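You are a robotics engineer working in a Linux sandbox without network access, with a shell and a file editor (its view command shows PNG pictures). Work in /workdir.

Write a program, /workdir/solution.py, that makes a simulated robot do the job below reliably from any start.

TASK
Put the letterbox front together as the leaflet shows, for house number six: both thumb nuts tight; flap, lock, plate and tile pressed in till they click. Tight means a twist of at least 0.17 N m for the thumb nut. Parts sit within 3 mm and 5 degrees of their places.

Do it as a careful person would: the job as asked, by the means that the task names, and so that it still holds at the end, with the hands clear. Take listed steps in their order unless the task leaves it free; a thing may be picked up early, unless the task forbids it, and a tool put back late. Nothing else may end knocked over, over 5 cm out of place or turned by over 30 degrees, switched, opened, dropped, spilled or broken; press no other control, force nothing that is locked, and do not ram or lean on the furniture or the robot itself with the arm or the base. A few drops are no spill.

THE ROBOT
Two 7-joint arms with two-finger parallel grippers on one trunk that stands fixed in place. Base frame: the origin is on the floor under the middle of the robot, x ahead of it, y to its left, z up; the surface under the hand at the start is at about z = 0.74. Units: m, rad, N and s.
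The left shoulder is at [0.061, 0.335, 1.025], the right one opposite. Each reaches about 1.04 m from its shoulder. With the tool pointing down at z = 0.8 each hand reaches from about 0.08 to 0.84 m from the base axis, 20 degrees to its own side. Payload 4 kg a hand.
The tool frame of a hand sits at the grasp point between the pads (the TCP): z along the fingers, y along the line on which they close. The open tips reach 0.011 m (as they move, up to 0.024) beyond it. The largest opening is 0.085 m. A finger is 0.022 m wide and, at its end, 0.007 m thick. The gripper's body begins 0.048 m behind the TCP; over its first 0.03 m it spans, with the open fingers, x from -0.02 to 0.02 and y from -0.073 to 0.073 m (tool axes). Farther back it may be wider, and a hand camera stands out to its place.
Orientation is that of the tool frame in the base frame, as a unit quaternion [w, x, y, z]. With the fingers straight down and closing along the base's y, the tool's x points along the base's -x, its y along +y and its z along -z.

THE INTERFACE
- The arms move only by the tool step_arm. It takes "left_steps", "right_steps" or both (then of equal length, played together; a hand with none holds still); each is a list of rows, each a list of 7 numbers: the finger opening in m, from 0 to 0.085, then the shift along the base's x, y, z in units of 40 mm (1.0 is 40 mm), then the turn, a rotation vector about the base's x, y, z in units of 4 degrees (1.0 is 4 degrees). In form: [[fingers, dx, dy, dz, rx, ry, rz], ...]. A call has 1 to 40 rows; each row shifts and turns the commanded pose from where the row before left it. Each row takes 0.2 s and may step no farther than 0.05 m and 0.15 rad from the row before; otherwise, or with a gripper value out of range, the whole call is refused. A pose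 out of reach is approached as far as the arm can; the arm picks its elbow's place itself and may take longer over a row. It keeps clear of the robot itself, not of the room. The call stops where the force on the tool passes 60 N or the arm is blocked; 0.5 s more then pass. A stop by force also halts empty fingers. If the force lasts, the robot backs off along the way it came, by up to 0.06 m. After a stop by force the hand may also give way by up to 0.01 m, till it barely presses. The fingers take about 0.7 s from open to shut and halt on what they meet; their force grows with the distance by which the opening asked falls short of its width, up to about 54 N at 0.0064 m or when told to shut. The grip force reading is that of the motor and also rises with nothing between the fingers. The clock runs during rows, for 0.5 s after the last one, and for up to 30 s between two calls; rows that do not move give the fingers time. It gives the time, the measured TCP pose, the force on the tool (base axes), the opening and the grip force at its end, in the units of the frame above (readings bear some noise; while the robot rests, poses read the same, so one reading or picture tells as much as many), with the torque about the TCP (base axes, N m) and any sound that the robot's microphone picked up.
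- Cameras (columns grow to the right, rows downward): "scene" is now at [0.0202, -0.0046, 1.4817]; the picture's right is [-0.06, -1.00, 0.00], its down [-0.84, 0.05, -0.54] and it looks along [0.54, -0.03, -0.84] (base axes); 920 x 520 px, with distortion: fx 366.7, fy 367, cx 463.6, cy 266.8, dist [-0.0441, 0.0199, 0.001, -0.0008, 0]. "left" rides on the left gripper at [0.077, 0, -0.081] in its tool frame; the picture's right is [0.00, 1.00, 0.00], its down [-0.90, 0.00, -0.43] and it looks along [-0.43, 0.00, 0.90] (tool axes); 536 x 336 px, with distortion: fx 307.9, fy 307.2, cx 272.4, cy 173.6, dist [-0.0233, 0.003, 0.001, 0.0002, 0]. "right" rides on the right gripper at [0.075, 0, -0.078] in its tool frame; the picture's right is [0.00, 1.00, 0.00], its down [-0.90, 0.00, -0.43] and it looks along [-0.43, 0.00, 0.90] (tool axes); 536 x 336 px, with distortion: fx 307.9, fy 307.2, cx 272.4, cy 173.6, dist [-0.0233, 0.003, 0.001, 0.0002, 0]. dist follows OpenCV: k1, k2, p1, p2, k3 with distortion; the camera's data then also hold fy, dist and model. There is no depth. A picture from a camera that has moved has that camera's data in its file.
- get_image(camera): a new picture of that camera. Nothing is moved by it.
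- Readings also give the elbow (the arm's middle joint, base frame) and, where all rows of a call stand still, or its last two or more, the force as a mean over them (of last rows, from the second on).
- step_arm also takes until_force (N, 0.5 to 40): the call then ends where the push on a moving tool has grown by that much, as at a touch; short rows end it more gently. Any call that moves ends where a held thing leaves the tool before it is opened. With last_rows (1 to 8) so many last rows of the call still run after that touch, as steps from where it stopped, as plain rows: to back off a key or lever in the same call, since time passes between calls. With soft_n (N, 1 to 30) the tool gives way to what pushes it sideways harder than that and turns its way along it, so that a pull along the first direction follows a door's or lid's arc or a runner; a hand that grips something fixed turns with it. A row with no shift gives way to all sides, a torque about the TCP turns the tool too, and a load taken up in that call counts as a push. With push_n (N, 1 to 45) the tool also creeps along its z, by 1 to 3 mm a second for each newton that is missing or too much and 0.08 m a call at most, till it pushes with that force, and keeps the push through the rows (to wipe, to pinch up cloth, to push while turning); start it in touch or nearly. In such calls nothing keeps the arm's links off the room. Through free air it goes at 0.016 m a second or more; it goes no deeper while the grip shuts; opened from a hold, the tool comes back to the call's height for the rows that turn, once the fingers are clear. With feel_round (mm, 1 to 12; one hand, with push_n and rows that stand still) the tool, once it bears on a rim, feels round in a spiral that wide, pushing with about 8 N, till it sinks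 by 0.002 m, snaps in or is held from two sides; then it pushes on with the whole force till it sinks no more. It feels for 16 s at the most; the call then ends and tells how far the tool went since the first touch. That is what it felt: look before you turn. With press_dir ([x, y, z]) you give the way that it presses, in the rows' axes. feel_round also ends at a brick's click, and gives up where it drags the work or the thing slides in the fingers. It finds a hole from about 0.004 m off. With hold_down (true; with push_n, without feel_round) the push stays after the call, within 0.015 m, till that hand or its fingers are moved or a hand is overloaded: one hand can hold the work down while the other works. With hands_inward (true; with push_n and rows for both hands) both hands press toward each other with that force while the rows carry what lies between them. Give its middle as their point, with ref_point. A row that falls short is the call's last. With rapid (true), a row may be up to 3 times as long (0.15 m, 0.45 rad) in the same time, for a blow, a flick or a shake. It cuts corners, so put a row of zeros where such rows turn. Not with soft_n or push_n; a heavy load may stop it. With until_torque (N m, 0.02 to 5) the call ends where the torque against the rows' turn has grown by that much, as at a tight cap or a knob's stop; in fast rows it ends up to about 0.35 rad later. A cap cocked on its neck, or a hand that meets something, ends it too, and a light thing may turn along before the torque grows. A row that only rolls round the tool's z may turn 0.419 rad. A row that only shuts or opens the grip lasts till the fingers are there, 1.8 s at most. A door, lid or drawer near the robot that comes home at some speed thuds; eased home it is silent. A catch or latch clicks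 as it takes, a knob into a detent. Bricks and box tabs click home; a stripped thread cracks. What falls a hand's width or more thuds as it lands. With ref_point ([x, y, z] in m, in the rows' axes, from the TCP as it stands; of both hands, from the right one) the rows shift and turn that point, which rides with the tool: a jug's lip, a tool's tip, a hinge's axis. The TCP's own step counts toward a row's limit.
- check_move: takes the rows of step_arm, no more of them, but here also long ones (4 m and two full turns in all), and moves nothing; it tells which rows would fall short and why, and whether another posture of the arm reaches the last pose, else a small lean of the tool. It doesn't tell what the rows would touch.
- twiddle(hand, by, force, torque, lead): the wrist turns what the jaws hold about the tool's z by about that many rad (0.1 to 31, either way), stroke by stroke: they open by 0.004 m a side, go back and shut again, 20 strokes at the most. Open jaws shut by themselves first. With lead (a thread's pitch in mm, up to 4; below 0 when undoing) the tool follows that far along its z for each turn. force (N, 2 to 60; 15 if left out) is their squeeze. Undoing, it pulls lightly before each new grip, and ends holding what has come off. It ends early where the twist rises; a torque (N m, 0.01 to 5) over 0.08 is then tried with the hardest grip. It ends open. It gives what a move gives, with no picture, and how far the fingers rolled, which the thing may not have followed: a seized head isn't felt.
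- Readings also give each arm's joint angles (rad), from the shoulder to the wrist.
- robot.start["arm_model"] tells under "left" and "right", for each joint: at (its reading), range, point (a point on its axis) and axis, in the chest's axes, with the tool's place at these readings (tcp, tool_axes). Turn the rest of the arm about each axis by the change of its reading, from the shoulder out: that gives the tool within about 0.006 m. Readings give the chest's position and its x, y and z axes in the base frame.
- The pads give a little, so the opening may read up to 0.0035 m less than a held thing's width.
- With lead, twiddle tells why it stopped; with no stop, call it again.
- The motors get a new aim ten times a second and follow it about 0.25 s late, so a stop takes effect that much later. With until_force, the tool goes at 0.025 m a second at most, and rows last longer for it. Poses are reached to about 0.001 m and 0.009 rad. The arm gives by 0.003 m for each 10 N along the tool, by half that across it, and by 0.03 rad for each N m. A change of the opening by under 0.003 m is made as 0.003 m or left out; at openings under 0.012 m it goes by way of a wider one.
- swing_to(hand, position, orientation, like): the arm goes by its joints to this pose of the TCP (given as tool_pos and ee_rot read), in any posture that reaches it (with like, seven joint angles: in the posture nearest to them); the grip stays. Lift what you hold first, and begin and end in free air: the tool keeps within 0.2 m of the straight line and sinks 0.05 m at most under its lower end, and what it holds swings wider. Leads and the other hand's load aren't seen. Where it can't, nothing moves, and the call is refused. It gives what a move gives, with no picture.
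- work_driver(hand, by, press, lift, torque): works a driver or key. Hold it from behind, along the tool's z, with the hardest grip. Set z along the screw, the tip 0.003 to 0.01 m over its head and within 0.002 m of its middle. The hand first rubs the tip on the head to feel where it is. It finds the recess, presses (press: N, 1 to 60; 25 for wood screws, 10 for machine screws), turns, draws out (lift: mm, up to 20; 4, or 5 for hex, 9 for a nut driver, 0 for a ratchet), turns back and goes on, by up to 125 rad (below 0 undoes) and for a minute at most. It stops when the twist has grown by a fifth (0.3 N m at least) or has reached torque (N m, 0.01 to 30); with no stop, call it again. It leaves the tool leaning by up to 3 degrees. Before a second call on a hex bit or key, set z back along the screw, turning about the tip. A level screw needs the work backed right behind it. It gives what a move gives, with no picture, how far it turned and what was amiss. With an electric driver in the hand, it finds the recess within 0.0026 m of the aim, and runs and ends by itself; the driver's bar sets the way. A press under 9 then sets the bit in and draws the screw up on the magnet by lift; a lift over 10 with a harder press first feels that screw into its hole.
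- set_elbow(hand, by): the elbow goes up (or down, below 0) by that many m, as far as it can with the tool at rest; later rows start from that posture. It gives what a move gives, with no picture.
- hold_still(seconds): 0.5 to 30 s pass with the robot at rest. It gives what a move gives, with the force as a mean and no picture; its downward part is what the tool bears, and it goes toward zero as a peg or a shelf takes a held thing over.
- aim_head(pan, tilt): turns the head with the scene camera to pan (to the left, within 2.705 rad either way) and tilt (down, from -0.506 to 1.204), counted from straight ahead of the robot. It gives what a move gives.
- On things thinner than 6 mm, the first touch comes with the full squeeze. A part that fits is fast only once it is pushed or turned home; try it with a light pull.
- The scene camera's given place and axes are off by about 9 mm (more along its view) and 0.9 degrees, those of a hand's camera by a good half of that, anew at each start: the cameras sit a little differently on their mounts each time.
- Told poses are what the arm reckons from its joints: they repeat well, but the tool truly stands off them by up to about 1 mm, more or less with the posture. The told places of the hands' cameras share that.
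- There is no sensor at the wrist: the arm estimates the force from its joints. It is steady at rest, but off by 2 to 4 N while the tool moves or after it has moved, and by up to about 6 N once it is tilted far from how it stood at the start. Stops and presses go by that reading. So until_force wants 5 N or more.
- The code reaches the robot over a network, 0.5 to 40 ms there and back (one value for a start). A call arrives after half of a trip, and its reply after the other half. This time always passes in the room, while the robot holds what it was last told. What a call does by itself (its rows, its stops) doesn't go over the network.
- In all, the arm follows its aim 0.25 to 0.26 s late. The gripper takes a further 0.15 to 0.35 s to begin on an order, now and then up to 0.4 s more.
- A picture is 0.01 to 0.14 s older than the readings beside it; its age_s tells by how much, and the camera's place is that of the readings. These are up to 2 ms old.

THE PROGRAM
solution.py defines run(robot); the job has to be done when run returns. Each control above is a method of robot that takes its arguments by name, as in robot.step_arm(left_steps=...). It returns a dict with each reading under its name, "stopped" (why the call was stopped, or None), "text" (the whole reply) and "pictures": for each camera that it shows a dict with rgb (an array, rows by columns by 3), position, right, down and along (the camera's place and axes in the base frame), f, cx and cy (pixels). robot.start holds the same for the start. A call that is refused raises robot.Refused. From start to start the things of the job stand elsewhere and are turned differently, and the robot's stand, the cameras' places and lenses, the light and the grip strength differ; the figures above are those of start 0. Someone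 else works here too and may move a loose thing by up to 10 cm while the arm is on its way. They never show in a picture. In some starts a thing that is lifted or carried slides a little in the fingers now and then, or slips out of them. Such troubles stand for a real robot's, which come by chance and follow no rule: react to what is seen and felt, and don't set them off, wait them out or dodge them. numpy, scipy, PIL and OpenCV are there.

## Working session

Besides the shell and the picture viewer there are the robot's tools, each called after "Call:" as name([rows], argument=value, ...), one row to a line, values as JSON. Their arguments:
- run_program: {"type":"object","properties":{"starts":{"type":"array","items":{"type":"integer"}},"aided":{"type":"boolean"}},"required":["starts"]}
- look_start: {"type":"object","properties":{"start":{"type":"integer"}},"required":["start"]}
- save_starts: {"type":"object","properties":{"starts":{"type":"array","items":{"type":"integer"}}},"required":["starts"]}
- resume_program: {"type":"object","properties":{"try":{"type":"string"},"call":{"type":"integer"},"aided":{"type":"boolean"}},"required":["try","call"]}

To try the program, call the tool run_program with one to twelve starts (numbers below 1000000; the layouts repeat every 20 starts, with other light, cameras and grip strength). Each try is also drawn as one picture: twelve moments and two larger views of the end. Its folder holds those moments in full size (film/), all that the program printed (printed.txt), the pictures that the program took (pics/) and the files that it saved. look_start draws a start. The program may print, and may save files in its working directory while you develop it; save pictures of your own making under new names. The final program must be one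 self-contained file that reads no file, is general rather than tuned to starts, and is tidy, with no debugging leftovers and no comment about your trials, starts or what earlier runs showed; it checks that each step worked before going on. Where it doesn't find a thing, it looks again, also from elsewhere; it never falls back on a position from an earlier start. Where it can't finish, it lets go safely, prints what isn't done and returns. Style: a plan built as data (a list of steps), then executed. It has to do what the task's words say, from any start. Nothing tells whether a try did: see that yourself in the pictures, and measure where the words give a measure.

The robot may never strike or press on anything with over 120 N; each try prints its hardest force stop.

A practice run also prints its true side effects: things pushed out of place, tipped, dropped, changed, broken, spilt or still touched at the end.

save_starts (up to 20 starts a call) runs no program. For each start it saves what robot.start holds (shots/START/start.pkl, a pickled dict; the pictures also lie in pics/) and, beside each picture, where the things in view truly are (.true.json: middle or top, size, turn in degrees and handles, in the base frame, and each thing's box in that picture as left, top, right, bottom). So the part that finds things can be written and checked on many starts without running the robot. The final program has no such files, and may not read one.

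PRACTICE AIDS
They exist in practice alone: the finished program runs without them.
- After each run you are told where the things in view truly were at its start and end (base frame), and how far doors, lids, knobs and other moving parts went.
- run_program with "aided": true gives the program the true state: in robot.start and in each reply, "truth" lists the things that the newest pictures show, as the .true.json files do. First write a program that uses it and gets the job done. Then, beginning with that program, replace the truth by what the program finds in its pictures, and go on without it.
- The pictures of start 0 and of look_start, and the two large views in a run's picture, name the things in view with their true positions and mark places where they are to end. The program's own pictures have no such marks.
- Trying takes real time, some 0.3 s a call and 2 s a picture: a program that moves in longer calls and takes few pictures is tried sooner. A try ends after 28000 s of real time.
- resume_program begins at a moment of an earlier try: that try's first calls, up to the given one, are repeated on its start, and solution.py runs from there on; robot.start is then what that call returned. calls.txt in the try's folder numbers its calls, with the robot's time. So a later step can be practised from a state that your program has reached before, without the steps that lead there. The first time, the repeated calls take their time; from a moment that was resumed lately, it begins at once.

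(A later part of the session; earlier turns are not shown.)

```bash
cd /workdir && cat src/h_job.py
```

```text
# ---------------------------------------------------------------- the job

AWKWARD, HARD = 16.0, 40.0              # efforts that are worth avoiding, and that are too great
IN_HAND = (1, 0.3, 3, 0.2, 0.5, 0.3)    # the pads let a part slide along them, hardly more


class Job(Bench):

    def begin(self, step):
        self.step, self.wanted, self.doubted, self.before, self.bumps = step, None, False, None, []
        self.clicks = self.link.clicks  # those heard before this step
        self.balks = 0                  # how often the fingers have failed to get round its part
        self.rolled = 0.0               # how far it has been screwed down

    # ---- taking and leaving

    def room(self, tree, thing, grip):
        """The least room that the hand has when it is about to grip a thing."""
        return self.gaps(tree, [thing.at @ grip.at], hand_balls(grip.width + 14)).min()

    def takes(self, tree, thing, ways):
        """Those of the ways to grip a thing that leave the fingers room, the easiest first: cost, arm, grip."""
        return sorted(((grip.cost + self.effort(tree, arm, thing.at @ grip.at, grip.width + 14), arm, grip)
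                       for grip in ways if self.room(tree, thing, grip) > -2 for arm in self.arms),
                      key=lambda take: take[0])

    def carries(self, tree, step, thing):
        """The ways to take a thing to its seat: cost, arm, the tool's poses on the way, the grip, the spin."""
        part, seat = PARTS[step.kind], self.seat_of(step)
        options = []
        for cost, arm, grip in self.takes(tree, thing, grips(thing)):
            pick = thing.at @ grip.at
            for spin in part.spins if cost < HARD else ():
                put = seat @ flat(z=part.sunk, yaw=spin) @ inv(thing.own) @ pick
                extra = abs(arm.winding(put) - arm.winding(pick)) / 200 + (step.kind == "lock" and spin % 180 > 0)
                options.append((cost + extra + self.effort(tree, arm, put, grip.width + 8), arm,
                                [raised(pick, 30), pick, raised(put, 45), put], grip, spin))
        return options

    def grasp(self, thing, grip):
        """Shuts the fingers on a thing, after a last look from close by."""
        arm = self.arm
        arm.opening = min(85.0, grip.width + (14 if self.room(self.obstacles(thing), thing, grip) > 3 else 9))
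        depth = cloud(thing.shape)[:, 2].max() - apply(grip.at, (0, 0, tip_reach(grip.width)))[2]
        hover = max(28, depth + 10) + 6 * thing.askew
        self.travel(thing.at @ flat(z=hover) @ grip.at)
        if not (thing.askew and thing.kind == "nut"):
            self.sight(arm.look(), thing, 8, 4)
        goal = thing.at @ grip.at
        self.balks += 1
        arm.go(thing.at @ flat(z=hover - 6) @ grip.at)
        if thing.askew and thing.kind in ("panel", "nut"):
            felt = arm.lower(thing.at @ flat(z=-10) @ grip.at)
            arm.move(raised(arm.tool, 1 + tip_reach(grip.width) - tip_reach(arm.opening)) if felt else raised(goal, -3))
        elif not arm.lower(goal):
            arm.settle(goal)
        elif apart(arm.tool, goal)[0] > (7 if thing.askew else 3):
            self.bumps.append(apply(arm.tool, hand_balls(arm.opening)[:4, :3]))
            raise Failed(f"the fingers met something over the {thing.kind}")
        tips = apply(arm.tool, hand_balls(arm.opening)[:4, :3])
        arm.grip(0)
        if abs(arm.width - grip.width) > (7 if thing.askew else 2.5):
            self.bumps.append(tips)
            raise Failed(f"the fingers did not close on the {thing.kind}")
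        self.balks, self.bumps = 0, []

    def take_up(self, thing):
        """Lifts the thing on which the fingers are shut."""
        arm = self.arm
        self.loose.remove(thing)
        if thing.rest:
            self.loose = [other for other in self.loose if other.kind != "rest"]
            self.loose.append(Thing("rest", raised(thing.at, -thing.rest)))
        arm.load = replace(thing, at=inv(arm.tool) @ thing.at)
        self.origin = arm.tool
        arm.lift(30)

    def release(self):
        arm = self.arm
        self.wanted.at = arm.tool @ arm.load.at
        arm.grip(arm.width + 8)
        arm.load = None
        arm.lift(45)

    def set_down(self, goal):
        """Takes what the hand holds to where the tool's pose is `goal`, lowers it till it bears, and lets go."""
        self.travel(raised(goal, 30))
        self.arm.lower(raised(goal, -4))
        self.release()

    def let_go(self):
        """Frees the hand at work after a mishap; what it still holds goes back where it was taken from."""
        arm = self.arm
        if arm and arm.load:
            self.wanted.at = arm.tool @ arm.load.at
            arm.grip(0)
            if arm.width > 4:
                with suppress(Failed):
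                    arm.lift(30)
                    self.set_down(self.origin)
            if arm.load and arm.width > 4:
                arm.lower(raised(arm.tool, min(0, self.origin[2, 3] - arm.tool[2, 3])))
            arm.load = None
        if arm and arm.opening < arm.width + 3:
            arm.grip(arm.width + 10)
        if arm and arm.tool[2, 3] < TABLE + 130:
            arm.move(raised(arm.tool, 60))

    def drag(self, thing):
        """Draws a part that the fingers cannot get round to a freer place, with their shut tips pressed on its top."""
        tree, clutter, ground = self.obstacles(thing), cKDTree(self.clutter), self.ground(thing, thing.at, 200)

        def slid(shift):
            place = flat(*(thing.at[:3, 3] + shift)[:2], TABLE, yaw_of(thing.at))
            return replace(thing, at=rested(thing.shape, place, ground))

        def merit(shift):
            way = [slid(shift * part) for part in np.linspace(0, 1, 6)]
            climb = max(there.at[2, 3] for there in way) - way[0].at[2, 3]
            room = max(self.room(tree, way[-1], grip) for grip in grips(thing) or handles(thing))
            clear = clutter.query(way[-1].points())[0].min()
            return min(room, 8) + min(clear, 20) - norm(shift) / 15 - tilt_of(way[-1].at) / 4 - 2 * climb

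        shifts = [apply(flat(yaw=heading), (distance, 0, 0)) for heading in ANY_WAY for distance in (25, 45, 70)]
        shift = max(shifts, key=merit)
        points = thing.points(2)
        top = points[np.argmax(points[:, 2] - norm(points[:, :2] - thing.at[:2, 3], axis=1) / 2)]
        start, _ = self.nearest(lambda arm: [[arm.eased(pinch(point, 0, yaw), point) for point in (top, top + shift)]
                                             for yaw in ANY_WAY], 0.0)
        note("drag", thing.kind, shift, merit(shift), top)
        arm = self.arm
        self.travel(raised(start, 20))
        arm.lower(raised(start, -12))
        arm.move(pose(shift) @ arm.tool, step=3, push_n=8, press_dir=DOWNWARD)
        arm.aim, self.balks, self.bumps, thing.at = None, 0, [], slid(shift).at
        arm.lift(45)

    def relay(self, thing):
        """Lays a part that lies awkwardly on free table, turned a quarter over if it is not the right way up.

        Tells whether there was a way to do so.
        """
        tree, starts, options = self.obstacles(thing), [], []
        for cost, arm, grip in self.takes(tree, thing, handles(thing)):
            for roll in (0,) if thing.askew or grips(thing) else (-90, 90):
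                laid = turned_over(thing.shape, turn_of(pose(turn=grip.at[:3, 1] * roll) @ thing.shape.own))
                tool = laid.own @ inv(thing.shape.own) @ grip.at
                if (not roll or laid.own[2, 2] > thing.shape.own[2, 2] + 0.5) and tilt_of(tool @ DOWN) < 61:
                    extra = self.effort(tree, arm, flat(*thing.at[:3, 3]) @ tool, 85) / 20 - (grip.cost if roll else 0)
                    starts.append((cost + extra, arm, grip, laid, tool))
        grid = [flat(x, y, TABLE, yaw) for x in range(280, 700, 40) for y in range(-400, 440, 40)
                for yaw in range(0, 360, 15)]
        for cost, arm, grip, laid, tool in sorted(starts, key=lambda start: start[0])[:6]:
            pick, points = thing.at @ grip.at, cloud(laid, 20)
            rooms = tree.query([apply(at, points) for at in grid], distance_upper_bound=45)[0].min(1).clip(0, 45)
            costs = (45 - rooms) / 2 + 100 * (rooms < 7) + [apart(at @ tool, pick)[0] / 60 for at in grid]
            for index in np.argsort(costs)[:250]:
                put = grid[index] @ tool
                extra = self.effort(tree, arm, put, grip.width + 8) + abs(arm.winding(put) - arm.winding(pick)) / 200
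                options.append((cost + costs[index] + extra, arm, [raised(pick, 30), pick, raised(put, 45), put], grip))
        choice = self.choose(options)
        if choice:
            self.grasp(thing, choice[3])
            self.take_up(thing)
            self.set_down(choice[2][-1])
        return bool(choice)

    def shift(self, thing, trouble, distances, turns):
        """Moves a thing to a near, free place on the table at which `trouble(its pose)` is less, if there is one."""
        tree, points = self.obstacles(thing), cloud(thing.shape, 15)

        def room(poses):
            return tree.query(np.vstack([apply(at, points) for at in poses]), distance_upper_bound=30)[0].min()

        needed, now = min(11.0, room([thing.at]) - 2), trouble(thing.at)
        starts, options, least = self.takes(tree, thing, handles(thing, True)), [], now
        for distance in distances:
            for heading, turn in itertools.product(ANY_WAY if distance else (0,), turns):
                ahead = apply(flat(yaw=heading), (distance, 0, 0))
                way = [pose(ahead * part) @ thing.at @ flat(yaw=turn * part) for part in np.linspace(0, 1, 9)]
                later = trouble(way[-1]) if room(way[-1:]) > needed else now
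                hops = (1, 50) if later < now - 4 else ()
                hop = next((hop for hop in hops if room([raised(at, hop) for at in way]) > needed), None)
                for cost, arm, grip in starts[:8] if hop else ():
                    poses = [raised(at, hop) @ grip.at for at in way[::4]] + [way[-1] @ grip.at]
                    if abs(arm.winding(poses[0]) + turn) < 180:
                        cost += later + hop / 10 + distance / 50 + self.effort(tree, arm, poses[-1], grip.width + 14)
                        options.append((cost, arm, poses, grip, way[-1]))
                        least = min(least, later)
            if least < AWKWARD - 4:
                break
        choice = self.choose(options, 2 * HARD)
        if choice:
            _, arm, poses, grip, target = choice
            self.grasp(thing, grip)
            arm.go(*poses[:-1], step=12)
            arm.lower(poses[-1])
            arm.grip(grip.width + 14)
            arm.lift(45)
            thing.at = target
        return bool(choice)

    def draw_frame_near(self, _step):
        """Slides the frame a little, if a hand could not stand upright over each of the studs."""
        def trouble(frame):
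            places = [frame @ flat(x, -34, 73) @ DOWN for x in (-86, 86)]
            return max(0, max(min(arm.stretch(at) for arm in self.arms) for at in places) - 705)

        if trouble(self.frame) > AWKWARD:
            thing = Thing("frame", self.frame)
            if self.shift(thing, trouble, (20, 30, 40), (0,)):
                self.measure_frame([thing.at, self.frame])

    def ready(self, step):
        """Gives the way to take a step's part to its seat, moving it about till there is one; none if it is there."""
        for _ in range(6):
            if self.lies_in_seat(step):
                return None
            thing = self.wanted
            tree = self.obstacles(thing)

            def trouble(at):
                return min((way[0] for way in self.carries(tree, step, replace(thing, at=at))), default=HARD)

            note("direct", trouble(thing.at), thing.askew, self.balks)
            turns = (0,) if thing.round else range(-150, 151, 30)
            usual = grips(thing) and not thing.askew
            if self.balks > 1:
                self.drag(thing)
            elif not (usual and trouble(thing.at) > AWKWARD
                      and self.shift(thing, trouble, (0, 40, 80, 130, 200), turns)):
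                way = usual and self.choose(self.carries(tree, step, thing), HARD)
                if way:
                    return way
                if not self.relay(thing):
                    self.drag(thing)
            self.loose = [other for other in self.loose if other is not thing]
            self.hunt(step.kind, [thing.at])
        raise Failed(f"no hand can take the {step.kind} to its place")

    def fetch(self, thing, grip):
        """Takes a part up, and measures how it sits in the hand."""
        arm = self.arm
        self.grasp(thing, grip)
        view = arm.look()
        centred, along = view.tool @ inv(grip.at), unit(view.tool[:2, 0])
        slid = along * (along @ (thing.at - centred)[:2, 3])
        start = flat(*centred[:2, 3] + slid, thing.at[2, 3], yaw_of(centred))
        if thing.shape.bodies:
            thing.at, _ = refine(view, thing.shape, start, LYING[:5] + (0.1,))
        else:
            thing.at, _ = locate(view, thing.shape, start, LYING, 2, 1.5)
        note("gripped", thing.kind, thing.at, _, "offset", inv(view.tool @ inv(grip.at)) @ thing.at)
        self.seen = inv(view.tool) @ refine(view, thing.shape, thing.at, IN_HAND)[0]
        self.take_up(thing)

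    def check_load(self):
        """Looks at what the hand holds, follows it if its edges show that it has slid, and gives the picture."""
        arm, load = self.arm, self.arm.load
        if abs(arm.width - PARTS[load.kind].width) > 3:
            raise Failed(f"the {load.kind} slipped out of the fingers")
        view = arm.look()
        if load.shape.edges:
            before = view.tool @ self.seen
            fits = [refine(view, load.shape, raised(before, -drop), IN_HAND) for drop in (0, 2, 4, 6, 9, 12, -3)]
            at, share = max(fits, key=lambda fit: fit[1] - 0.02 * apart(fit[0], before)[0])
            note("held", load.kind, inv(before) @ at, share)
            rise = at[2, 3] - before[2, 3]
            if share > 0.45 and abs(rise) > 2.2:
                load.at, self.seen = (inv(view.tool) @ raised(view.tool @ held, rise) for held in (load.at, self.seen))
                note("SLID", rise)
        return view

    # ---- fitting

    def height(self, step):
        """How high the held part stands over its seat."""
        return (inv(self.seat_of(step)) @ self.arm.tool @ self.arm.load.own)[2, 3]

    def land(self, step, spin, feel):
        """Brings the held part down into its hole, feeling for it if need be, and tells whether it went in."""
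        arm, part = self.arm, PARTS[step.kind]

        def over(height):
            return self.seat_of(step) @ flat(z=height, yaw=spin) @ inv(arm.load.own)

        high = over(TABLE + 85 - self.seat_of(step)[2, 3])
        if arm.load.long:   # it would hide the frame
            high = pose(65 * unit(high[:3, 0] * (1, 1, 0))) @ high
            high = arm.eased(high, high[:3, 3])
        self.travel(high)
        self.follow_frame(self.check_load())
        self.travel(over(part.rim + 9))
        view = self.check_load()
        if not arm.load.long:
            self.follow_frame(view)
        arm.settle(over(part.rim + 6), np.ptp(cloud(SHAPES[step.kind])[:, 0]) / 2)
        arm.lower(raised(arm.tool, -part.rim - 10))
        note("landed", self.height(step), inv(self.seat_of(step)) @ arm.tool @ arm.load.own)
        self.follow_frame(arm.look())
        if feel or self.height(step) > part.sunk:
            arm.feel(8 if step.kind == "lock" else 12)      # the lock must not click before it is turned into line
            if step.kind == "panel":    # one of its holes may have found its stud and the other not
                note("before wiggle", self.height(step), inv(self.seat_of(step)) @ arm.tool @ arm.load.own)
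                turns = [0] * 2 + [0.7] * 3 + [-0.7] * 6 + [0.7] * 3 + [0] * 2
                arm.play([arm.row(turn=(0, 0, turn)) for turn in turns], push_n=10, press_dir=DOWNWARD)
            note("felt", self.height(step), inv(self.seat_of(step)) @ arm.tool @ arm.load.own)
        return part.astray < self.height(step) < part.sunk + 0.7

    def push(self):
        """Pushes down harder and harder till the part has clicked and bears firmly; tells whether it clicked."""
        arm, touch = self.arm, self.arm.tool
        for depth in np.arange(4, 56, 2.5):
            firm = arm.reading("ft_force")[2] > (18 if self.link.clicks > self.clicks else 50)
            if firm or arm.tool[2, 3] < touch[2, 3] - 22 or arm.move(raised(touch, -depth)):
                break
        note("pushed", arm.reading("ft_force"), arm.tool[2, 3] - touch[2, 3], self.link.clicks - self.clicks)
        arm.move(flat(z=arm.tool[2, 3] - touch[2, 3]) @ touch)
        return self.link.clicks > self.clicks

    def insert(self, step, spin):
        """Brings the held part into its hole; what the fingers hold upright they push home at once."""
        pushed = PARTS[step.kind].top and step.kind != "lock"
        for attempt in range(3):
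            sunk = self.land(step, spin, pushed and attempt == 1)
            if pushed and self.push() or sunk and (attempt == 2 or not pushed):
                return
            self.arm.lift(15)
        raise Failed(f"the {step.kind} does not go in")

    def lies_in_seat(self, step):
        """Tells whether a step's part has fallen into its hole."""
        part, off = PARTS[step.kind], inv(self.seat_of(step)) @ self.wanted.own
        turn = min(abs(wrap(yaw_of(off) - spin)) for spin in part.spins)
        near = norm(off[:2, 3]) < (6 if step.kind == "nut" else 3) and off[2, 3] < max(4, part.sunk)
        straight = tilt_of(off) < (2.5 if self.wanted.long else 10) and (self.wanted.round or turn < 5)
        return near and straight and not self.doubted

    def put(self, step):
        """Fetches a step's part and leaves it in its hole. A nut stays in the fingers."""
        self.wanted, self.rolled = self.wanted or self.inspect(step.kind), 0.0
        way = self.ready(step)
        if way:
            *_, grip, spin = way
            self.fetch(self.wanted, grip)
            self.insert(step, spin)
        else:
            self.loose.remove(self.wanted)
        self.fitted[step.name] = Thing(step.kind, inv(self.frame) @ self.seat_of(step))
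        if way and step.kind != "nut":
            self.release()

    def misplaced(self, step, what):
        """The failure of a part that turns out to be loose still."""
        self.wanted, self.doubted = Thing(step.kind, self.seat_of(step)), True
        del self.fitted[step.name]
        return Failed(f"the {step.name} {what}")

    def tighten(self, step):
        """Runs the nut down its stud till it is tight."""
        part = PARTS["nut"]
        if not self.arm.load:
            self.follow_frame(self.vantage(self.seat_of(step), 110, ANY_WAY))
            nut = raised(self.seat_of(step), 4)
            goal, = self.nearest(lambda arm: [[nut @ grip.at] for grip in grips(Thing("nut", nut))], part.width + 12)
            self.travel(raised(goal, 30))
            self.arm.lower(goal)
            self.arm.settle(goal)
        arm, arm.load = self.arm, None
        for _ in range(5):
            reply = arm.use("twiddle", by=20.0, force=20, torque=0.28, lead=1.0)
            note("twiddled", [l[:60] for l in reply["text"].splitlines() if l.startswith(("stopped", "fingers"))], arm.tool[2, 3] - self.seat_of(step)[2, 3])
            self.rolled += abs(reply["fingers rolled"])
            arm.grip(part.width + 12)
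            if "stopped:" in reply["text"]:
                break
            arm.move(raised(arm.tool, self.seat_of(step)[2, 3] + 32 - arm.tool[2, 3]))  # keeps the tips off the panel
        arm.lift(45)
        if "on nothing" in reply["text"]:
            raise self.misplaced(step, "is not on its stud")
        if "rose to the torque" not in reply["text"] or self.rolled < 20:
            raise Failed(f"the {step.name} did not get tight")

    def turn_keyway(self, step):
        """Turns the lock, which stands in its hole, till its keyway runs as in the leaflet."""
        part = PARTS["lock"]
        for slack in (1.2, 1.6, 2.0, 2.5, 3.0):
            view = self.vantage(raised(self.seat_of(step), 8), 80, (90, 270))
            self.follow_frame(view)
            lock = raised(self.seat_of(step), 9)
            error, depth = keyway(view, lock)
            note("keyway", error, depth)
            if depth < 0.15:
                raise self.misplaced(step, "does not stand in its hole")
            if abs(error) < slack:
                return
            ways = [[lock @ pinch(part.tips, part.width, yaw + turn) for turn in (error, 0)] for yaw in ANY_WAY]
            start, end = self.nearest(lambda _: ways, part.width + 12)
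            arm = self.arm
            self.travel(raised(start, 25))
            arm.lower(start)
            arm.settle(start)
            arm.grip(part.width - 2)
            arm.go(end)
            arm.grip(part.width + 12)
            arm.lift(40)
        raise Failed("the lock does not turn into line")

    def press(self, step):
        """Presses a part in with the shut fingers, unless it has clicked already."""
        if self.link.clicks > self.clicks:
            return
        part = PARTS[step.kind]
        top = self.seat_of(step) @ flat(z=part.top)
        upright = [top @ pinch((0, 0, 0), 0, yaw) for yaw in ANY_WAY]
        goal, = self.nearest(lambda arm: [[arm.eased(at, top[:3, 3])] for at in upright], 0.0)
        arm = self.arm
        self.travel(raised(goal, part.sunk + 12))
        arm.settle(raised(goal, part.sunk + 8))
        arm.lower(raised(goal, -4))
        clicked = self.push()
        arm.lift(40)
        if not clicked:
            raise self.misplaced(step, "did not click")

    def confirm(self, step):
        """Looks, from a second side too if in doubt, whether a step's part sits in its place."""
        long = self.fitted[step.name].long
        height, yaws = (150, (0, 180)) if long else (110, (90, 270) if step.kind == "lock" else ANY_WAY)
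        for rise, turn in ((0, 0), (25, 25)):
            view = self.vantage(self.seat_of(step), height + rise, np.add(yaws, turn))
            self.follow_frame(view, 16 if step.kind == "nut" else 5)
            seat, thing, others = self.seat_of(step), self.assembly()[step.name], self.occluders(step.name)
            thing.at, share = locate(view, thing.shape, seat, LYING, 4, 0, others=others)
            distance, angle = apart(refine(view, thing.shape, thing.at, FREE, others)[0] if long else thing.at, seat)
            if step.kind == "lock":
                angle = abs(keyway(view, seat)[0])
            note("confirm", step.name, inv(seat) @ thing.at, share, distance, angle, thing.likeness(view) if thing.marked else None)
            seen = share > (0.65 if step.kind == "panel" else 0.35) and (not thing.marked or thing.likeness(view) > 0.5)
            if seen and distance < 4.5 and (angle < 5 or step.kind == "nut"):
                return self.record(step.name, thing.at)
        if Job.tighten not in step.actions and Job.press not in step.actions:
            raise self.misplaced(step, "does not lie in its place")
        print(f"The {step.name} is fast, but it does not look right.")

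    # ---- putting things right

    def check_panel(self, _step=None):
        """Measures where the panel sits on its studs, and puts the hatch right if that has been lifted onto the rim."""
        for _ in range(3 if "panel" in self.fitted else 0):
            view, others = self.measure_frame([self.frame]), self.occluders("panel")
            shape, place = SHAPES["panel"], self.place_of("panel")
            at, _ = locate(view, shape, place, ASKEW, 14, 3, (0, 4, 8), others)
            at, share = refine(view, shape, at, ASKEW, others)
            note("reseat", inv(place) @ at, share)
            if share < 0.5:
                return
            if (apply(at, cloud(shape)) - apply(place, cloud(shape)))[:, 2].max() < 6:
                self.record("panel", refine(view, shape, flat(*at[:2, 3], place[2, 3], yaw_of(at)), LYING, others)[0])
                note("panel in frame", self.fitted["panel"].at)
                return
            self.lay_back(at @ inv(place))

    def lay_back(self, off):
        """Lays the hatch, which is off its place by a pose, back into the frame with all that it carries."""
        part, hatch = PARTS["hatch"], self.place_of("hatch")
        start, end = self.nearest(lambda arm: [[off @ hatch @ grip.at, hatch @ grip.at] for grip in
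                                               pinches(part.tips, part.width, (0, 180), (0, -16, 16))], part.width + 14)
        arm = self.arm
        self.travel(raised(start, 25))
        if not arm.lower(raised(start, 2)):
            arm.grip(0)
            arm.go(raised(start, 8), raised(end, 14), step=8)
            arm.lower(raised(end, -2))
            if arm.tool[2, 3] > end[2, 3] + part.sunk:
                arm.feel()
            arm.grip(part.width + 14)
        arm.lift(45)

    def recover(self, step, kinds):
        """Looks over the table anew after a mishap, and for a step's part, unless that is in its place."""
        self.loose = [thing for thing in self.loose if thing is not self.wanted]
        moved = self.survey(self.look_over(), kinds)
        lost = [thing for thing in moved if thing.kind == step.kind and step.name not in self.fitted]
        self.loose = [thing for thing in self.loose if thing not in lost]
        self.check_panel()
        if step.name not in self.fitted:
            places = [thing.at for thing in lost + [self.wanted] if thing]
            places += [self.bias @ at for at in self.overview.changes(LIES[step.kind][0])]
            self.hunt(step.kind, itertools.chain(places, self.sweep(step.kind)))


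@dataclass
class Step:
    name: str
    kind: str
    base: str           # what carries it
    seat: np.ndarray    # its pose on that
    actions: tuple


LAY = Job.put, Job.confirm
CLICK = Job.put, Job.press, Job.confirm
SCREW = Job.put, Job.tighten, Job.confirm
PLAN = [
    Step("flap", "flap", "frame", flat(0, 58, 26), CLICK),
    Step("hatch", "hatch", "frame", flat(0, -22, 26), LAY),
    Step("panel", "panel", "hatch", flat(0, -12, 9), LAY + (Job.draw_frame_near,)),
    Step("left nut", "nut", "hatch", flat(-86, -12, 17), SCREW),
    Step("right nut", "nut", "hatch", flat(86, -12, 17), SCREW + (Job.check_panel,)),
    Step("lock", "lock", "panel", flat(3, -8, -8.3), (Job.put, Job.turn_keyway, Job.press, Job.confirm)),
    Step("plate", "plate", "panel", flat(-41, 8, 5), CLICK),
    Step("tile", "tile", "panel", flat(46, 0, 5), CLICK),
]
TRIES = 12


def carry_out(job, step):
    """Does a step, looking over the table anew after each mishap. Gives the reason if it cannot."""
    reason, done = None, 0
    job.begin(step)
    for _ in range(TRIES):
        kinds = [other.kind for other in PLAN if other.name not in job.fitted]
        done = max(done, 1) if step.name in job.fitted else 0
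        try:
            if job.before and job.frame is not None:
                job.recover(step, kinds)
            else:
                job.before = job.look_over()
                if job.frame is None:
                    job.survey(job.before, kinds)
            for action in step.actions[done:]:
                action(job, step)
                done += 1
            return None
        except (Failed, ValueError, TypeError, IndexError, cv2.error) as failure:
            reason = str(failure)
            note("FAILED", step.name, reason, trace(failure))
            with suppress(Failed):
                job.let_go()
    return reason


def run(robot):
    job = Job(robot)
    with suppress(Failed):
        job.clear_view()
    for index, step in enumerate(PLAN):
        note("STEP", step.name)
        reason = carry_out(job, step)
        if reason:
            print(f"Not done: {', '.join(rest.name for rest in PLAN[index:])} ({reason}).")
            break
    try:
        job.park()
    except Failed as failure:
        job.let_go()
        print(f"The hands are not parked ({failure}).")
```

```bash
cd /workdir && cat src/g_bench.py
```

```text
# ---------------------------------------------------------------- the bench: what is where, and moving about it

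class Bench:
    MARGIN = 20.0

    def __init__(self, robot):
        self.link = Link(robot)
        self.arms = [Arm(self.link, name) for name in HANDS]
        self.arm = None                 # the one at work; the other is parked
        self.frame = None
        self.fitted = {}                # the parts on the frame by their names, with their poses in it
        self.loose = []
        self.step = None                # the step at hand
        self.wanted = None              # its part, where that was last known to be
        self.doubted = False            # that part seemed to be in its hole, but was not
        self.before = None              # the head camera's picture at the beginning of that step
        self.overview = None
        self.bias = np.eye(4)           # takes what the head camera sees to where it is
        self.clutter = np.zeros((0, 3))
        self.bumps = []                 # where the finger tips have met something unforeseen

    def place_of(self, name):
        return self.frame if name == "frame" else self.frame @ self.fitted[name].at

    def seat_of(self, step):
        return self.place_of(step.base) @ step.seat

    def record(self, name, at):
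        """Notes where a fitted part has been seen to sit."""
        self.fitted[name].at = inv(self.frame) @ flat(*at[:2, 3], self.place_of(name)[2, 3], yaw_of(at))

    def assembly(self):
        """The frame and the parts on it, by their names."""
        kinds = {} if self.frame is None else {"frame": "frame", **{name: it.kind for name, it in self.fitted.items()}}
        return {name: Thing(kind, self.place_of(name)) for name, kind in kinds.items()}

    def occluders(self, name):
        """The shapes, with their poses, that may hide some of a part of the assembly."""
        things = [thing for key, thing in self.assembly().items() if key not in (name, "frame")]
        held = [(arm.load.shape, arm.tool @ arm.load.at) for arm in self.arms if arm.load]
        return held + [(thing.shape, thing.at) for thing in things]

    # ---- keeping clear

    def others(self, but):
        things = [thing for thing in self.loose if thing is not but]
        return things if but and but.kind == "frame" else things + list(self.assembly().values())

    def ground(self, but, near, radius):
        """Points all through the known things about a place."""
        points = np.vstack([np.zeros((0, 3))] + [thing.points(4) for thing in self.others(but)])
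        return points[norm(points[:, :2] - near[:2, 3], axis=1) < radius]

    def obstacles(self, but=None):
        return cKDTree(np.vstack([self.clutter] + self.bumps + [thing.points() for thing in self.others(but)]))

    def gaps(self, tree, poses, balls):
        """For each ball the least room that it has, up to the margin, with the tool at these poses."""
        middles = np.stack([apply(at, balls[:, :3]) for at in poses])
        room = np.minimum(tree.query(middles, distance_upper_bound=80)[0], middles[..., 2] - TABLE + 12)
        return np.minimum(room.min(0) - balls[:, 3], self.MARGIN)

    def effort(self, tree, arm, at, opening):
        """How awkward a pose of the tool is."""
        cramped = self.MARGIN - self.gaps(tree, [at], hand_balls(opening))
        stretch = arm.stretch(at)
        strains = (abs(arm.winding(at)) - 90) / 45, (abs(stretch - 490) - 200) / 15, (abs(arm.bend(at) - 58) - 40) / 4
        return ((np.maximum(strains, 0) ** 2).sum() + stretch / 400 + (cramped ** 2).sum() / 200
                + 0.6 * (arm is not self.arm))

    def choose(self, options, limit=np.inf):
        """Of options (cost, arm, poses, ...) the cheapest whose poses are in reach, if any; its arm is then at work."""
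        for option in sorted(options, key=lambda option: option[0])[:20]:
            cost, arm, poses = option[:3]
            if cost < limit:
                self.work_with(arm)
                if arm.reaches(*poses):
                    note("chose", arm.name, cost, [(round(arm.winding(at)), round(arm.stretch(at)), round(arm.bend(at))) for at in poses])
                    return option
        return None

    def nearest(self, ways, opening):
        """Of several ways, each a list of the tool's poses, the easiest for either hand, which is then at work."""
        tree = self.obstacles()
        choice = self.choose([(sum(self.effort(tree, arm, at, opening) + tilt_of(at @ DOWN) / 10 for at in way)
                               + abs(arm.winding(way[0]) - arm.winding(arm.tool)) / 360, arm, way)
                              for arm in self.arms for way in ways(arm)])
        if not choice:
            raise Failed("no hand can get there")
        self.arm.opening = opening
        return choice[2]

    def travel(self, goal):
        """Takes the hand at work to a pose by the shortest way that is clear and in reach."""
        arm, tree = self.arm, self.obstacles()
        balls = hand_balls(max(arm.opening, arm.width))
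        if arm.load:
            points = arm.load.points(20)
            balls = np.vstack([balls, np.c_[points, np.zeros(len(points))]])
        ends = arm.tool, goal
        needed, longest = self.gaps(tree, ends, balls) - 3, max(728, *map(arm.stretch, ends))
        shortest = min(280, *map(arm.stretch, ends))

        def way(rise, inward):
            start, end = (raised(at, max(0, min(other[2, 3] for other in ends) + rise - at[2, 3])) for at in ends)
            return [start, *(pose(-inward * unit(at[:3, 3] * (1, 1, 0))) @ at for at in (start, end)), end, goal]

        def fault(goals):
            poses = arm.route(goals, 15)
            stretches = [arm.stretch(at) for at in poses]
            return (np.maximum(needed - self.gaps(tree, poses, balls), 0).max() + len(poses) / 100
                    + max(0, max(stretches) - longest, shortest - min(stretches)))

        ways = [way(rise, inward) for inward in (0, 90) for rise in (0, 20, 45, 75, 110, 150, 200, 260)]
        arm.go(*min(ways, key=fault), step=22 if arm.load else 35)

    def park(self):
        if self.arm:
            self.travel(self.arm.home)
            self.arm.swing_home()
        self.arm = None

    def work_with(self, arm):
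        if arm is not self.arm:
            self.park()
            self.arm = arm

    def clear_view(self):
        """Lifts both hands from where they start and swings them aside."""
        for arm in self.arms:
            arm.move(raised(arm.tool, max(0, 1100 - arm.tool[2, 3])))
        for arm in self.arms:
            arm.swing_home()

    # ---- looking

    def vantage(self, at, height, yaws):
        """Takes a hand to where its camera looks down on a pose, and gives the picture."""
        goals = [flat(*at[:3, 3], yaw_of(at) + yaw) @ flat(-35, 0, height) @ DOWN for yaw in yaws]
        self.travel(*self.nearest(lambda arm: [[arm.eased(goal, at[:3, 3])] for goal in goals], 85.0))
        return self.arm.look()

    def look_over(self):
        """Parks the hands and gives the head camera's picture of the table."""
        self.park()
        self.link.call("aim_head", pan=0.0, tilt=0.95)
        return View(self.link.picture("scene"))

    def sweep(self, kind):
        """Yields the places at which a hand camera, from high above the table, seems to see a thing."""
        for x, y in ((420, -170), (650, -170), (650, 280), (420, 280)):
            with suppress(Failed):
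                overview = Overview(self.vantage(flat(x, y, TABLE), 290, ANY_WAY))
                for thing in self.others(Thing(kind, flat())):
                    overview.blot(thing.shape, thing.at)
                at, merit = overview.spot(kind)
                note("sweep", kind, at, merit)
                if merit > 0.35:
                    yield at

    def survey(self, view, kinds):
        """Finds the frame and the loose parts of these kinds in the head camera's picture; gives those that moved."""
        overview = Overview(view)
        seen, merit = overview.spot("frame")
        note("spot frame", seen, merit)
        guesses = [] if self.frame is None else [self.frame]
        if merit > 0.35:
            guesses.insert(0, self.bias @ seen)
            overview.blot(SHAPES["frame"], seen)
        if self.frame is None:
            self.clutter = overview.clutter()
        self.measure_frame(itertools.chain(guesses, self.sweep("frame")))
        if apart(self.frame, seen)[0] < 45:
            self.bias = pose(self.frame[:3, 3] - seen[:3, 3])

        overview = self.overview = Overview(view)
        overview.compare(self.before)
        overview.blot(SHAPES["frame"], inv(self.bias) @ self.frame)
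        found, order = [], list(PATCHES).index
        known = [(old.kind, inv(self.bias) @ old.at) for old in self.loose if old.kind in kinds]
        anywhere = [(kind, None) for kind in sorted(kinds, key=order)]
        for kind, near in sorted(known, key=lambda old: order(old[0])) + anywhere:
            if [thing.kind for thing in found].count(kind) < kinds.count(kind):
                at, merit = overview.spot(kind, near)
                note("spot", kind, at, merit, near is not None)
                if merit > 0.48:
                    found.append(Thing(kind, self.bias @ raised(at, PARTS[kind].rest), LIES[kind][0]))
                    overview.blot(found[-1].shape, raised(at, PARTS[kind].rest))

        def same(old, new):
            return old.kind == new.kind and norm(old.at[:2, 3] - new.at[:2, 3]) < 15

        moved = [new for new in found if not any(same(old, new) for old in self.loose)]
        kept = [old for old in self.loose if any(same(old, new) for new in found)
                or old.kind not in [new.kind for new in moved]]
        self.clutter, self.loose = apply(self.bias, overview.clutter()), kept + moved
        return moved

    def measure_frame(self, guesses):
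        """Finds the frame at one of these poses, and gives the picture; at first the hand cameras are calibrated."""
        known = self.frame
        for guess in guesses:
            reverse = known is not None and abs(wrap(yaw_of(guess) - yaw_of(known))) > 90
            self.frame = guess @ flat(yaw=180 * reverse)
            with suppress(Failed):
                if self.arms[0].fix is None:
                    self.learn_cameras()
                view = self.vantage(self.frame, 190, ANY_WAY)
                at, share = locate(view, SHAPES["frame"], self.frame, LYING, 36, 6)
                note("frame", at, share)
                if share > 0.5:
                    self.frame = flat(*at[:2, 3], TABLE, yaw_of(at))
                    return view
        self.frame = known
        raise Failed("the frame is not to be seen")

    def follow_frame(self, view, radius=5):
        """Takes the frame's place anew from a picture."""
        at, share = locate(view, SHAPES["frame"], self.frame, LYING, radius, radius / 4, (0,), self.occluders("frame"))
        note("base", at, share)
        if share < 0.5:
            raise Failed("the frame is not where it was")
        self.frame = flat(*at[:2, 3], TABLE, yaw_of(at))

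    def learn_cameras(self):
        """Finds how each hand's camera sits, from pictures of the frame, on whose place both must then agree."""
        arms = self.arms[::-1]
        fixes, places = zip(*map(self.learn_camera, arms))
        if apart(*places)[0] > 5:
            raise Failed("the hands do not agree on where the frame is")
        for arm, fix in zip(arms, fixes):
            arm.fix = fix

    def learn_camera(self, arm):
        """Looks at the frame from two sides, first from high enough to see both ends; gives the fix and its pose."""
        self.work_with(arm)
        arm.opening = 85.0
        at, views, poses = self.frame, [], []
        for winding, height, radius in ((90, 200, 45), (90, 105, 10), (-90, 200, 40), (-90, 105, 10)):
            yaw = arm.bearing(self.frame) + 180 + winding * arm.side
            self.travel(arm.eased(flat(*at[:2, 3], TABLE, yaw) @ flat(-25, 0, height) @ DOWN, at[:3, 3]))
            view = arm.look()
            at, _ = locate(view, SHAPES["frame"], flat(*at[:3, 3], yaw_of(at)), FREE, radius, 3 if views else 6,
                           span(4 if views else 20, 4))
            at, share = refine(view, SHAPES["frame"], at, FREE)
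            note("calib", at, share)
            if share < 0.6:
                raise Failed("the frame is not where the head camera saw it")
            views.append(view)
            poses.append(at)
        fix, at, error = calibrate(views, SHAPES["frame"], poses)
        note("fix", fix[:3, 3], turn_of(fix), at, error)
        if error > 2.5:
            raise Failed("the frame did not stay where it was")
        self.frame = at
        return fix, at

    def sight(self, view, thing, radius, turn, yaws=(0,)):
        """Finds a thing in a hand camera's picture, near where it is thought to lie and turned by one of the yaws."""
        if thing.kind == "nut" and not thing.upright:
            at, merit = thing.glimpse(view, radius, 0, ())
        else:
            fits = [locate(thing.clearest(view), thing.shape, thing.at @ flat(yaw=yaw), ASKEW if thing.askew else LYING,
                           radius, 0 if thing.round else turn) for yaw in yaws]
            if len(yaws) > 1:
                fits = [(at, replace(thing, at=at).merit(view, share)) for at, share in fits]
            at, merit = max(fits, key=lambda fit: fit[1])
        note("sight", thing.kind, at, merit, radius)
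        if merit < (0.3 if thing.askew else 0.4):
            raise Failed(f"the {thing.kind} is not where it was")
        thing.at = at @ flat(yaw=yaw_of(thing.at) - yaw_of(at)) if thing.round else at

    def inspect(self, kind):
        """Looks closely at a loose part of a kind, and tells how it lies."""
        thing = self.wanted = next((thing for thing in self.loose if thing.kind == kind), None)
        if thing is None:
            raise Failed(f"no {kind} is to be seen")
        if thing.long:
            self.sight(self.vantage(thing.at, 150, (0, 180)), thing, 24, 6, (0, 180))
        else:
            self.sight(self.vantage(thing.at, 125, ANY_WAY), thing, 24, 45, (0,) if thing.round else (0, 90, 180, 270))
        return thing

    # ---- looking for a part that is lost

    def credence(self, thing, ground):
        """What is easily mistaken is believed where the head camera saw a change, and where it has ground to lie on."""
        news = float(ramp(self.overview.newness(thing.shape, inv(self.bias) @ thing.at), 0.05, 0.3))
        if not thing.askew:
            return 0.8 + 0.2 * news if thing.kind == "nut" else 1.0
        under_it = np.abs(apply(inv(thing.at), ground)[:, :2]) < np.abs(cloud(thing.shape)[:, :2]).max(0) + 5
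        return (0.5 + 0.45 * news) * (1.0 if under_it.all(1).any() else 0.85)

    def candidates(self, view, thing, cells, ground, others):
        """The likeliest poses of a part that lies one way up, so many cells of a grid about its place."""
        cell, sweep = (30, 15) if thing.long else (16, 30)
        period = 360 if thing.shape.bodies or thing.long and thing.marked else 180
        yaws = [0] if thing.round else range(0, period, sweep)
        trials = []
        for x, y, yaw in itertools.product(span(cells * cell, cell), span(cells * cell, cell), yaws):
            at = rested(thing.shape, flat(*(thing.at[:2, 3] + (x, y)), TABLE, yaw), ground)
            points = outline(view, thing.shape, at, others)
            if tilt_of(at) < 50 and len(points) >= 10:
                trial = replace(thing, askew=at[2, 3] > TABLE + 2)
                heights = sorted({0, 0 if trial.askew else PARTS[thing.kind].rest})
                trial.at, merit = next(search(trial.clearest(view), points, at, cell / 2 + 1,
                                              0 if thing.round else sweep / 2, heights))
                if thing.kind == "flap":
                    merit = trial.merit(view, merit)
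                trials.append((trial.at, merit * self.credence(trial, ground)))
        return distinct(sorted(trials, key=lambda trial: -trial[1]), cloud(thing.shape, 30), 6)

    def fits(self, view, start, others):
        """Yields a part fitted to a picture, aslant as it starts or flat on a level near by, and the shares."""
        eye, at, rest = view.camera[:3, 3], start.at, PARTS[start.kind].rest
        trials = [(replace(start, askew=True), ASKEW)]
        for level in {0, rest, 35, 43}:
            if abs(at[2, 3] - TABLE - level) < (12 if start.long else 8):
                place = eye + (at[:3, 3] - eye) * (TABLE + level - eye[2]) / (at[2, 3] - eye[2])
                trials.append((replace(start, at=flat(*place, yaw_of(at)), askew=level > rest), LYING))
        for (trial, spread), yaw in itertools.product(trials, (0, 180) if start.shape.edges else (0,)):
            fit, share = refine(trial.clearest(view), trial.shape, trial.at @ flat(yaw=yaw), spread, others,
                                (5, 4, 3, 2, 2))
            if not trial.askew or fit[2, 3] > TABLE + 5 or tilt_of(fit) > (3 if start.long else 12):
                yield replace(trial, at=fit), share

    def readings(self, view, kind, near, cells):
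        """Yields the ways in which a picture may show a part near a place, however it lies, with their merits."""
        ground = self.ground(None, near, 210 if Thing(kind, near).long else 80)
        others = [(thing.shape, thing.at) for thing in self.others(None)]
        seat = self.seat_of(self.step)
        for part in (0, 0.45, 0.9) if apart(near, seat)[0] < 100 and not self.doubted else ():
            at, share = refine(view, SHAPES[kind], raised(seat, part * PARTS[kind].sunk), LYING, others)
            thing, seated = Thing(kind, at, askew=True), norm(at[:2, 3] - seat[:2, 3]) < 2
            yield thing, thing.merit(view, share) * self.credence(thing, ground) + 0.08 * seated
        for shape in LIES[kind]:
            lying = Thing(kind, flat(*near[:2, 3], TABLE), shape)
            if kind == "nut":
                lying.at, merit = lying.glimpse(view, 16 * cells + 8, 180, others)
                yield lying, merit ** 2 * self.credence(lying, ground)
                continue
            for at in [near] + self.candidates(view, lying, cells, ground, others):
                for thing, share in self.fits(view, Thing(kind, at, shape), others):
                    yield thing, thing.merit(view, share) * self.credence(thing, ground)
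        if kind == "nut":
            fast = [thing.at for thing in self.assembly().values() if thing.kind == kind]
            for at, merit in lumps(view, flat(*near[:2, 3], TABLE + 41, yaw_of(self.frame)), 16 * cells + 8):
                on_frame = (np.abs((inv(self.frame) @ at)[:2, 3]) < (125, 91)).all()
                if on_frame and all(apart(at, other)[0] > 22 for other in fast):
                    thing = Thing(kind, at, askew=True)
                    yield thing, merit * self.credence(thing, ground)

    def recognise(self, view, kind, near, cells):
        """The likeliest of those readings; a part is a little more likely to lie the way up that it did before."""
        face = self.wanted.own[:3, 2] if self.wanted else np.array([0, 0, 1.0])
        readings = self.readings(view, kind, near, cells)
        best = max(((thing, merit + 0.02 * thing.own[:3, 2] @ face) for thing, merit in readings),
                   key=lambda result: result[1], default=(None, 0.0))
        note("recognise", kind, *([LIES[kind].index(best[0].shape), best[0].at, best[0].askew] if best[0] else []), best[1], near, cells)
        return best

    def sightings(self, kind, places):
        """Looks at one place after another, and from several sides at what may be a part; yields what it sees."""
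        for place in places:
            with suppress(Failed):
                long = Thing(kind, place).long
                view = self.vantage(flat(*place[:2, 3], TABLE + 20), 190 if long else 140, ANY_WAY)
                thing, merit = self.recognise(view, kind, place, 2)
                for turn in (0, 30, -30):
                    if merit > 0.4:
                        height, yaws = (150, (turn, turn + 180)) if long else (115, ANY_WAY)
                        view = self.vantage(thing.at @ flat(turn, turn), height, yaws)
                        thing, merit = self.recognise(view, kind, thing.at, 1)
                        yield thing, merit

    def hunt(self, kind, places):
        """Finds a part at one of these places: the first sighting that is beyond doubt, or else the best."""
        best = None, 0.5
        for sighting in self.sightings(kind, places):
            best = max(best, sighting, key=lambda result: result[1])
            if best[1] > PARTS[kind].sure:
                break
        if best[0] is None:
            raise Failed(f"no {kind} is to be seen")
        self.wanted = best[0]
        self.overview.blot(self.wanted.shape, inv(self.bias) @ self.wanted.at)
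        self.clutter = apply(self.bias, self.overview.clutter())
        self.loose.insert(0, self.wanted)
```

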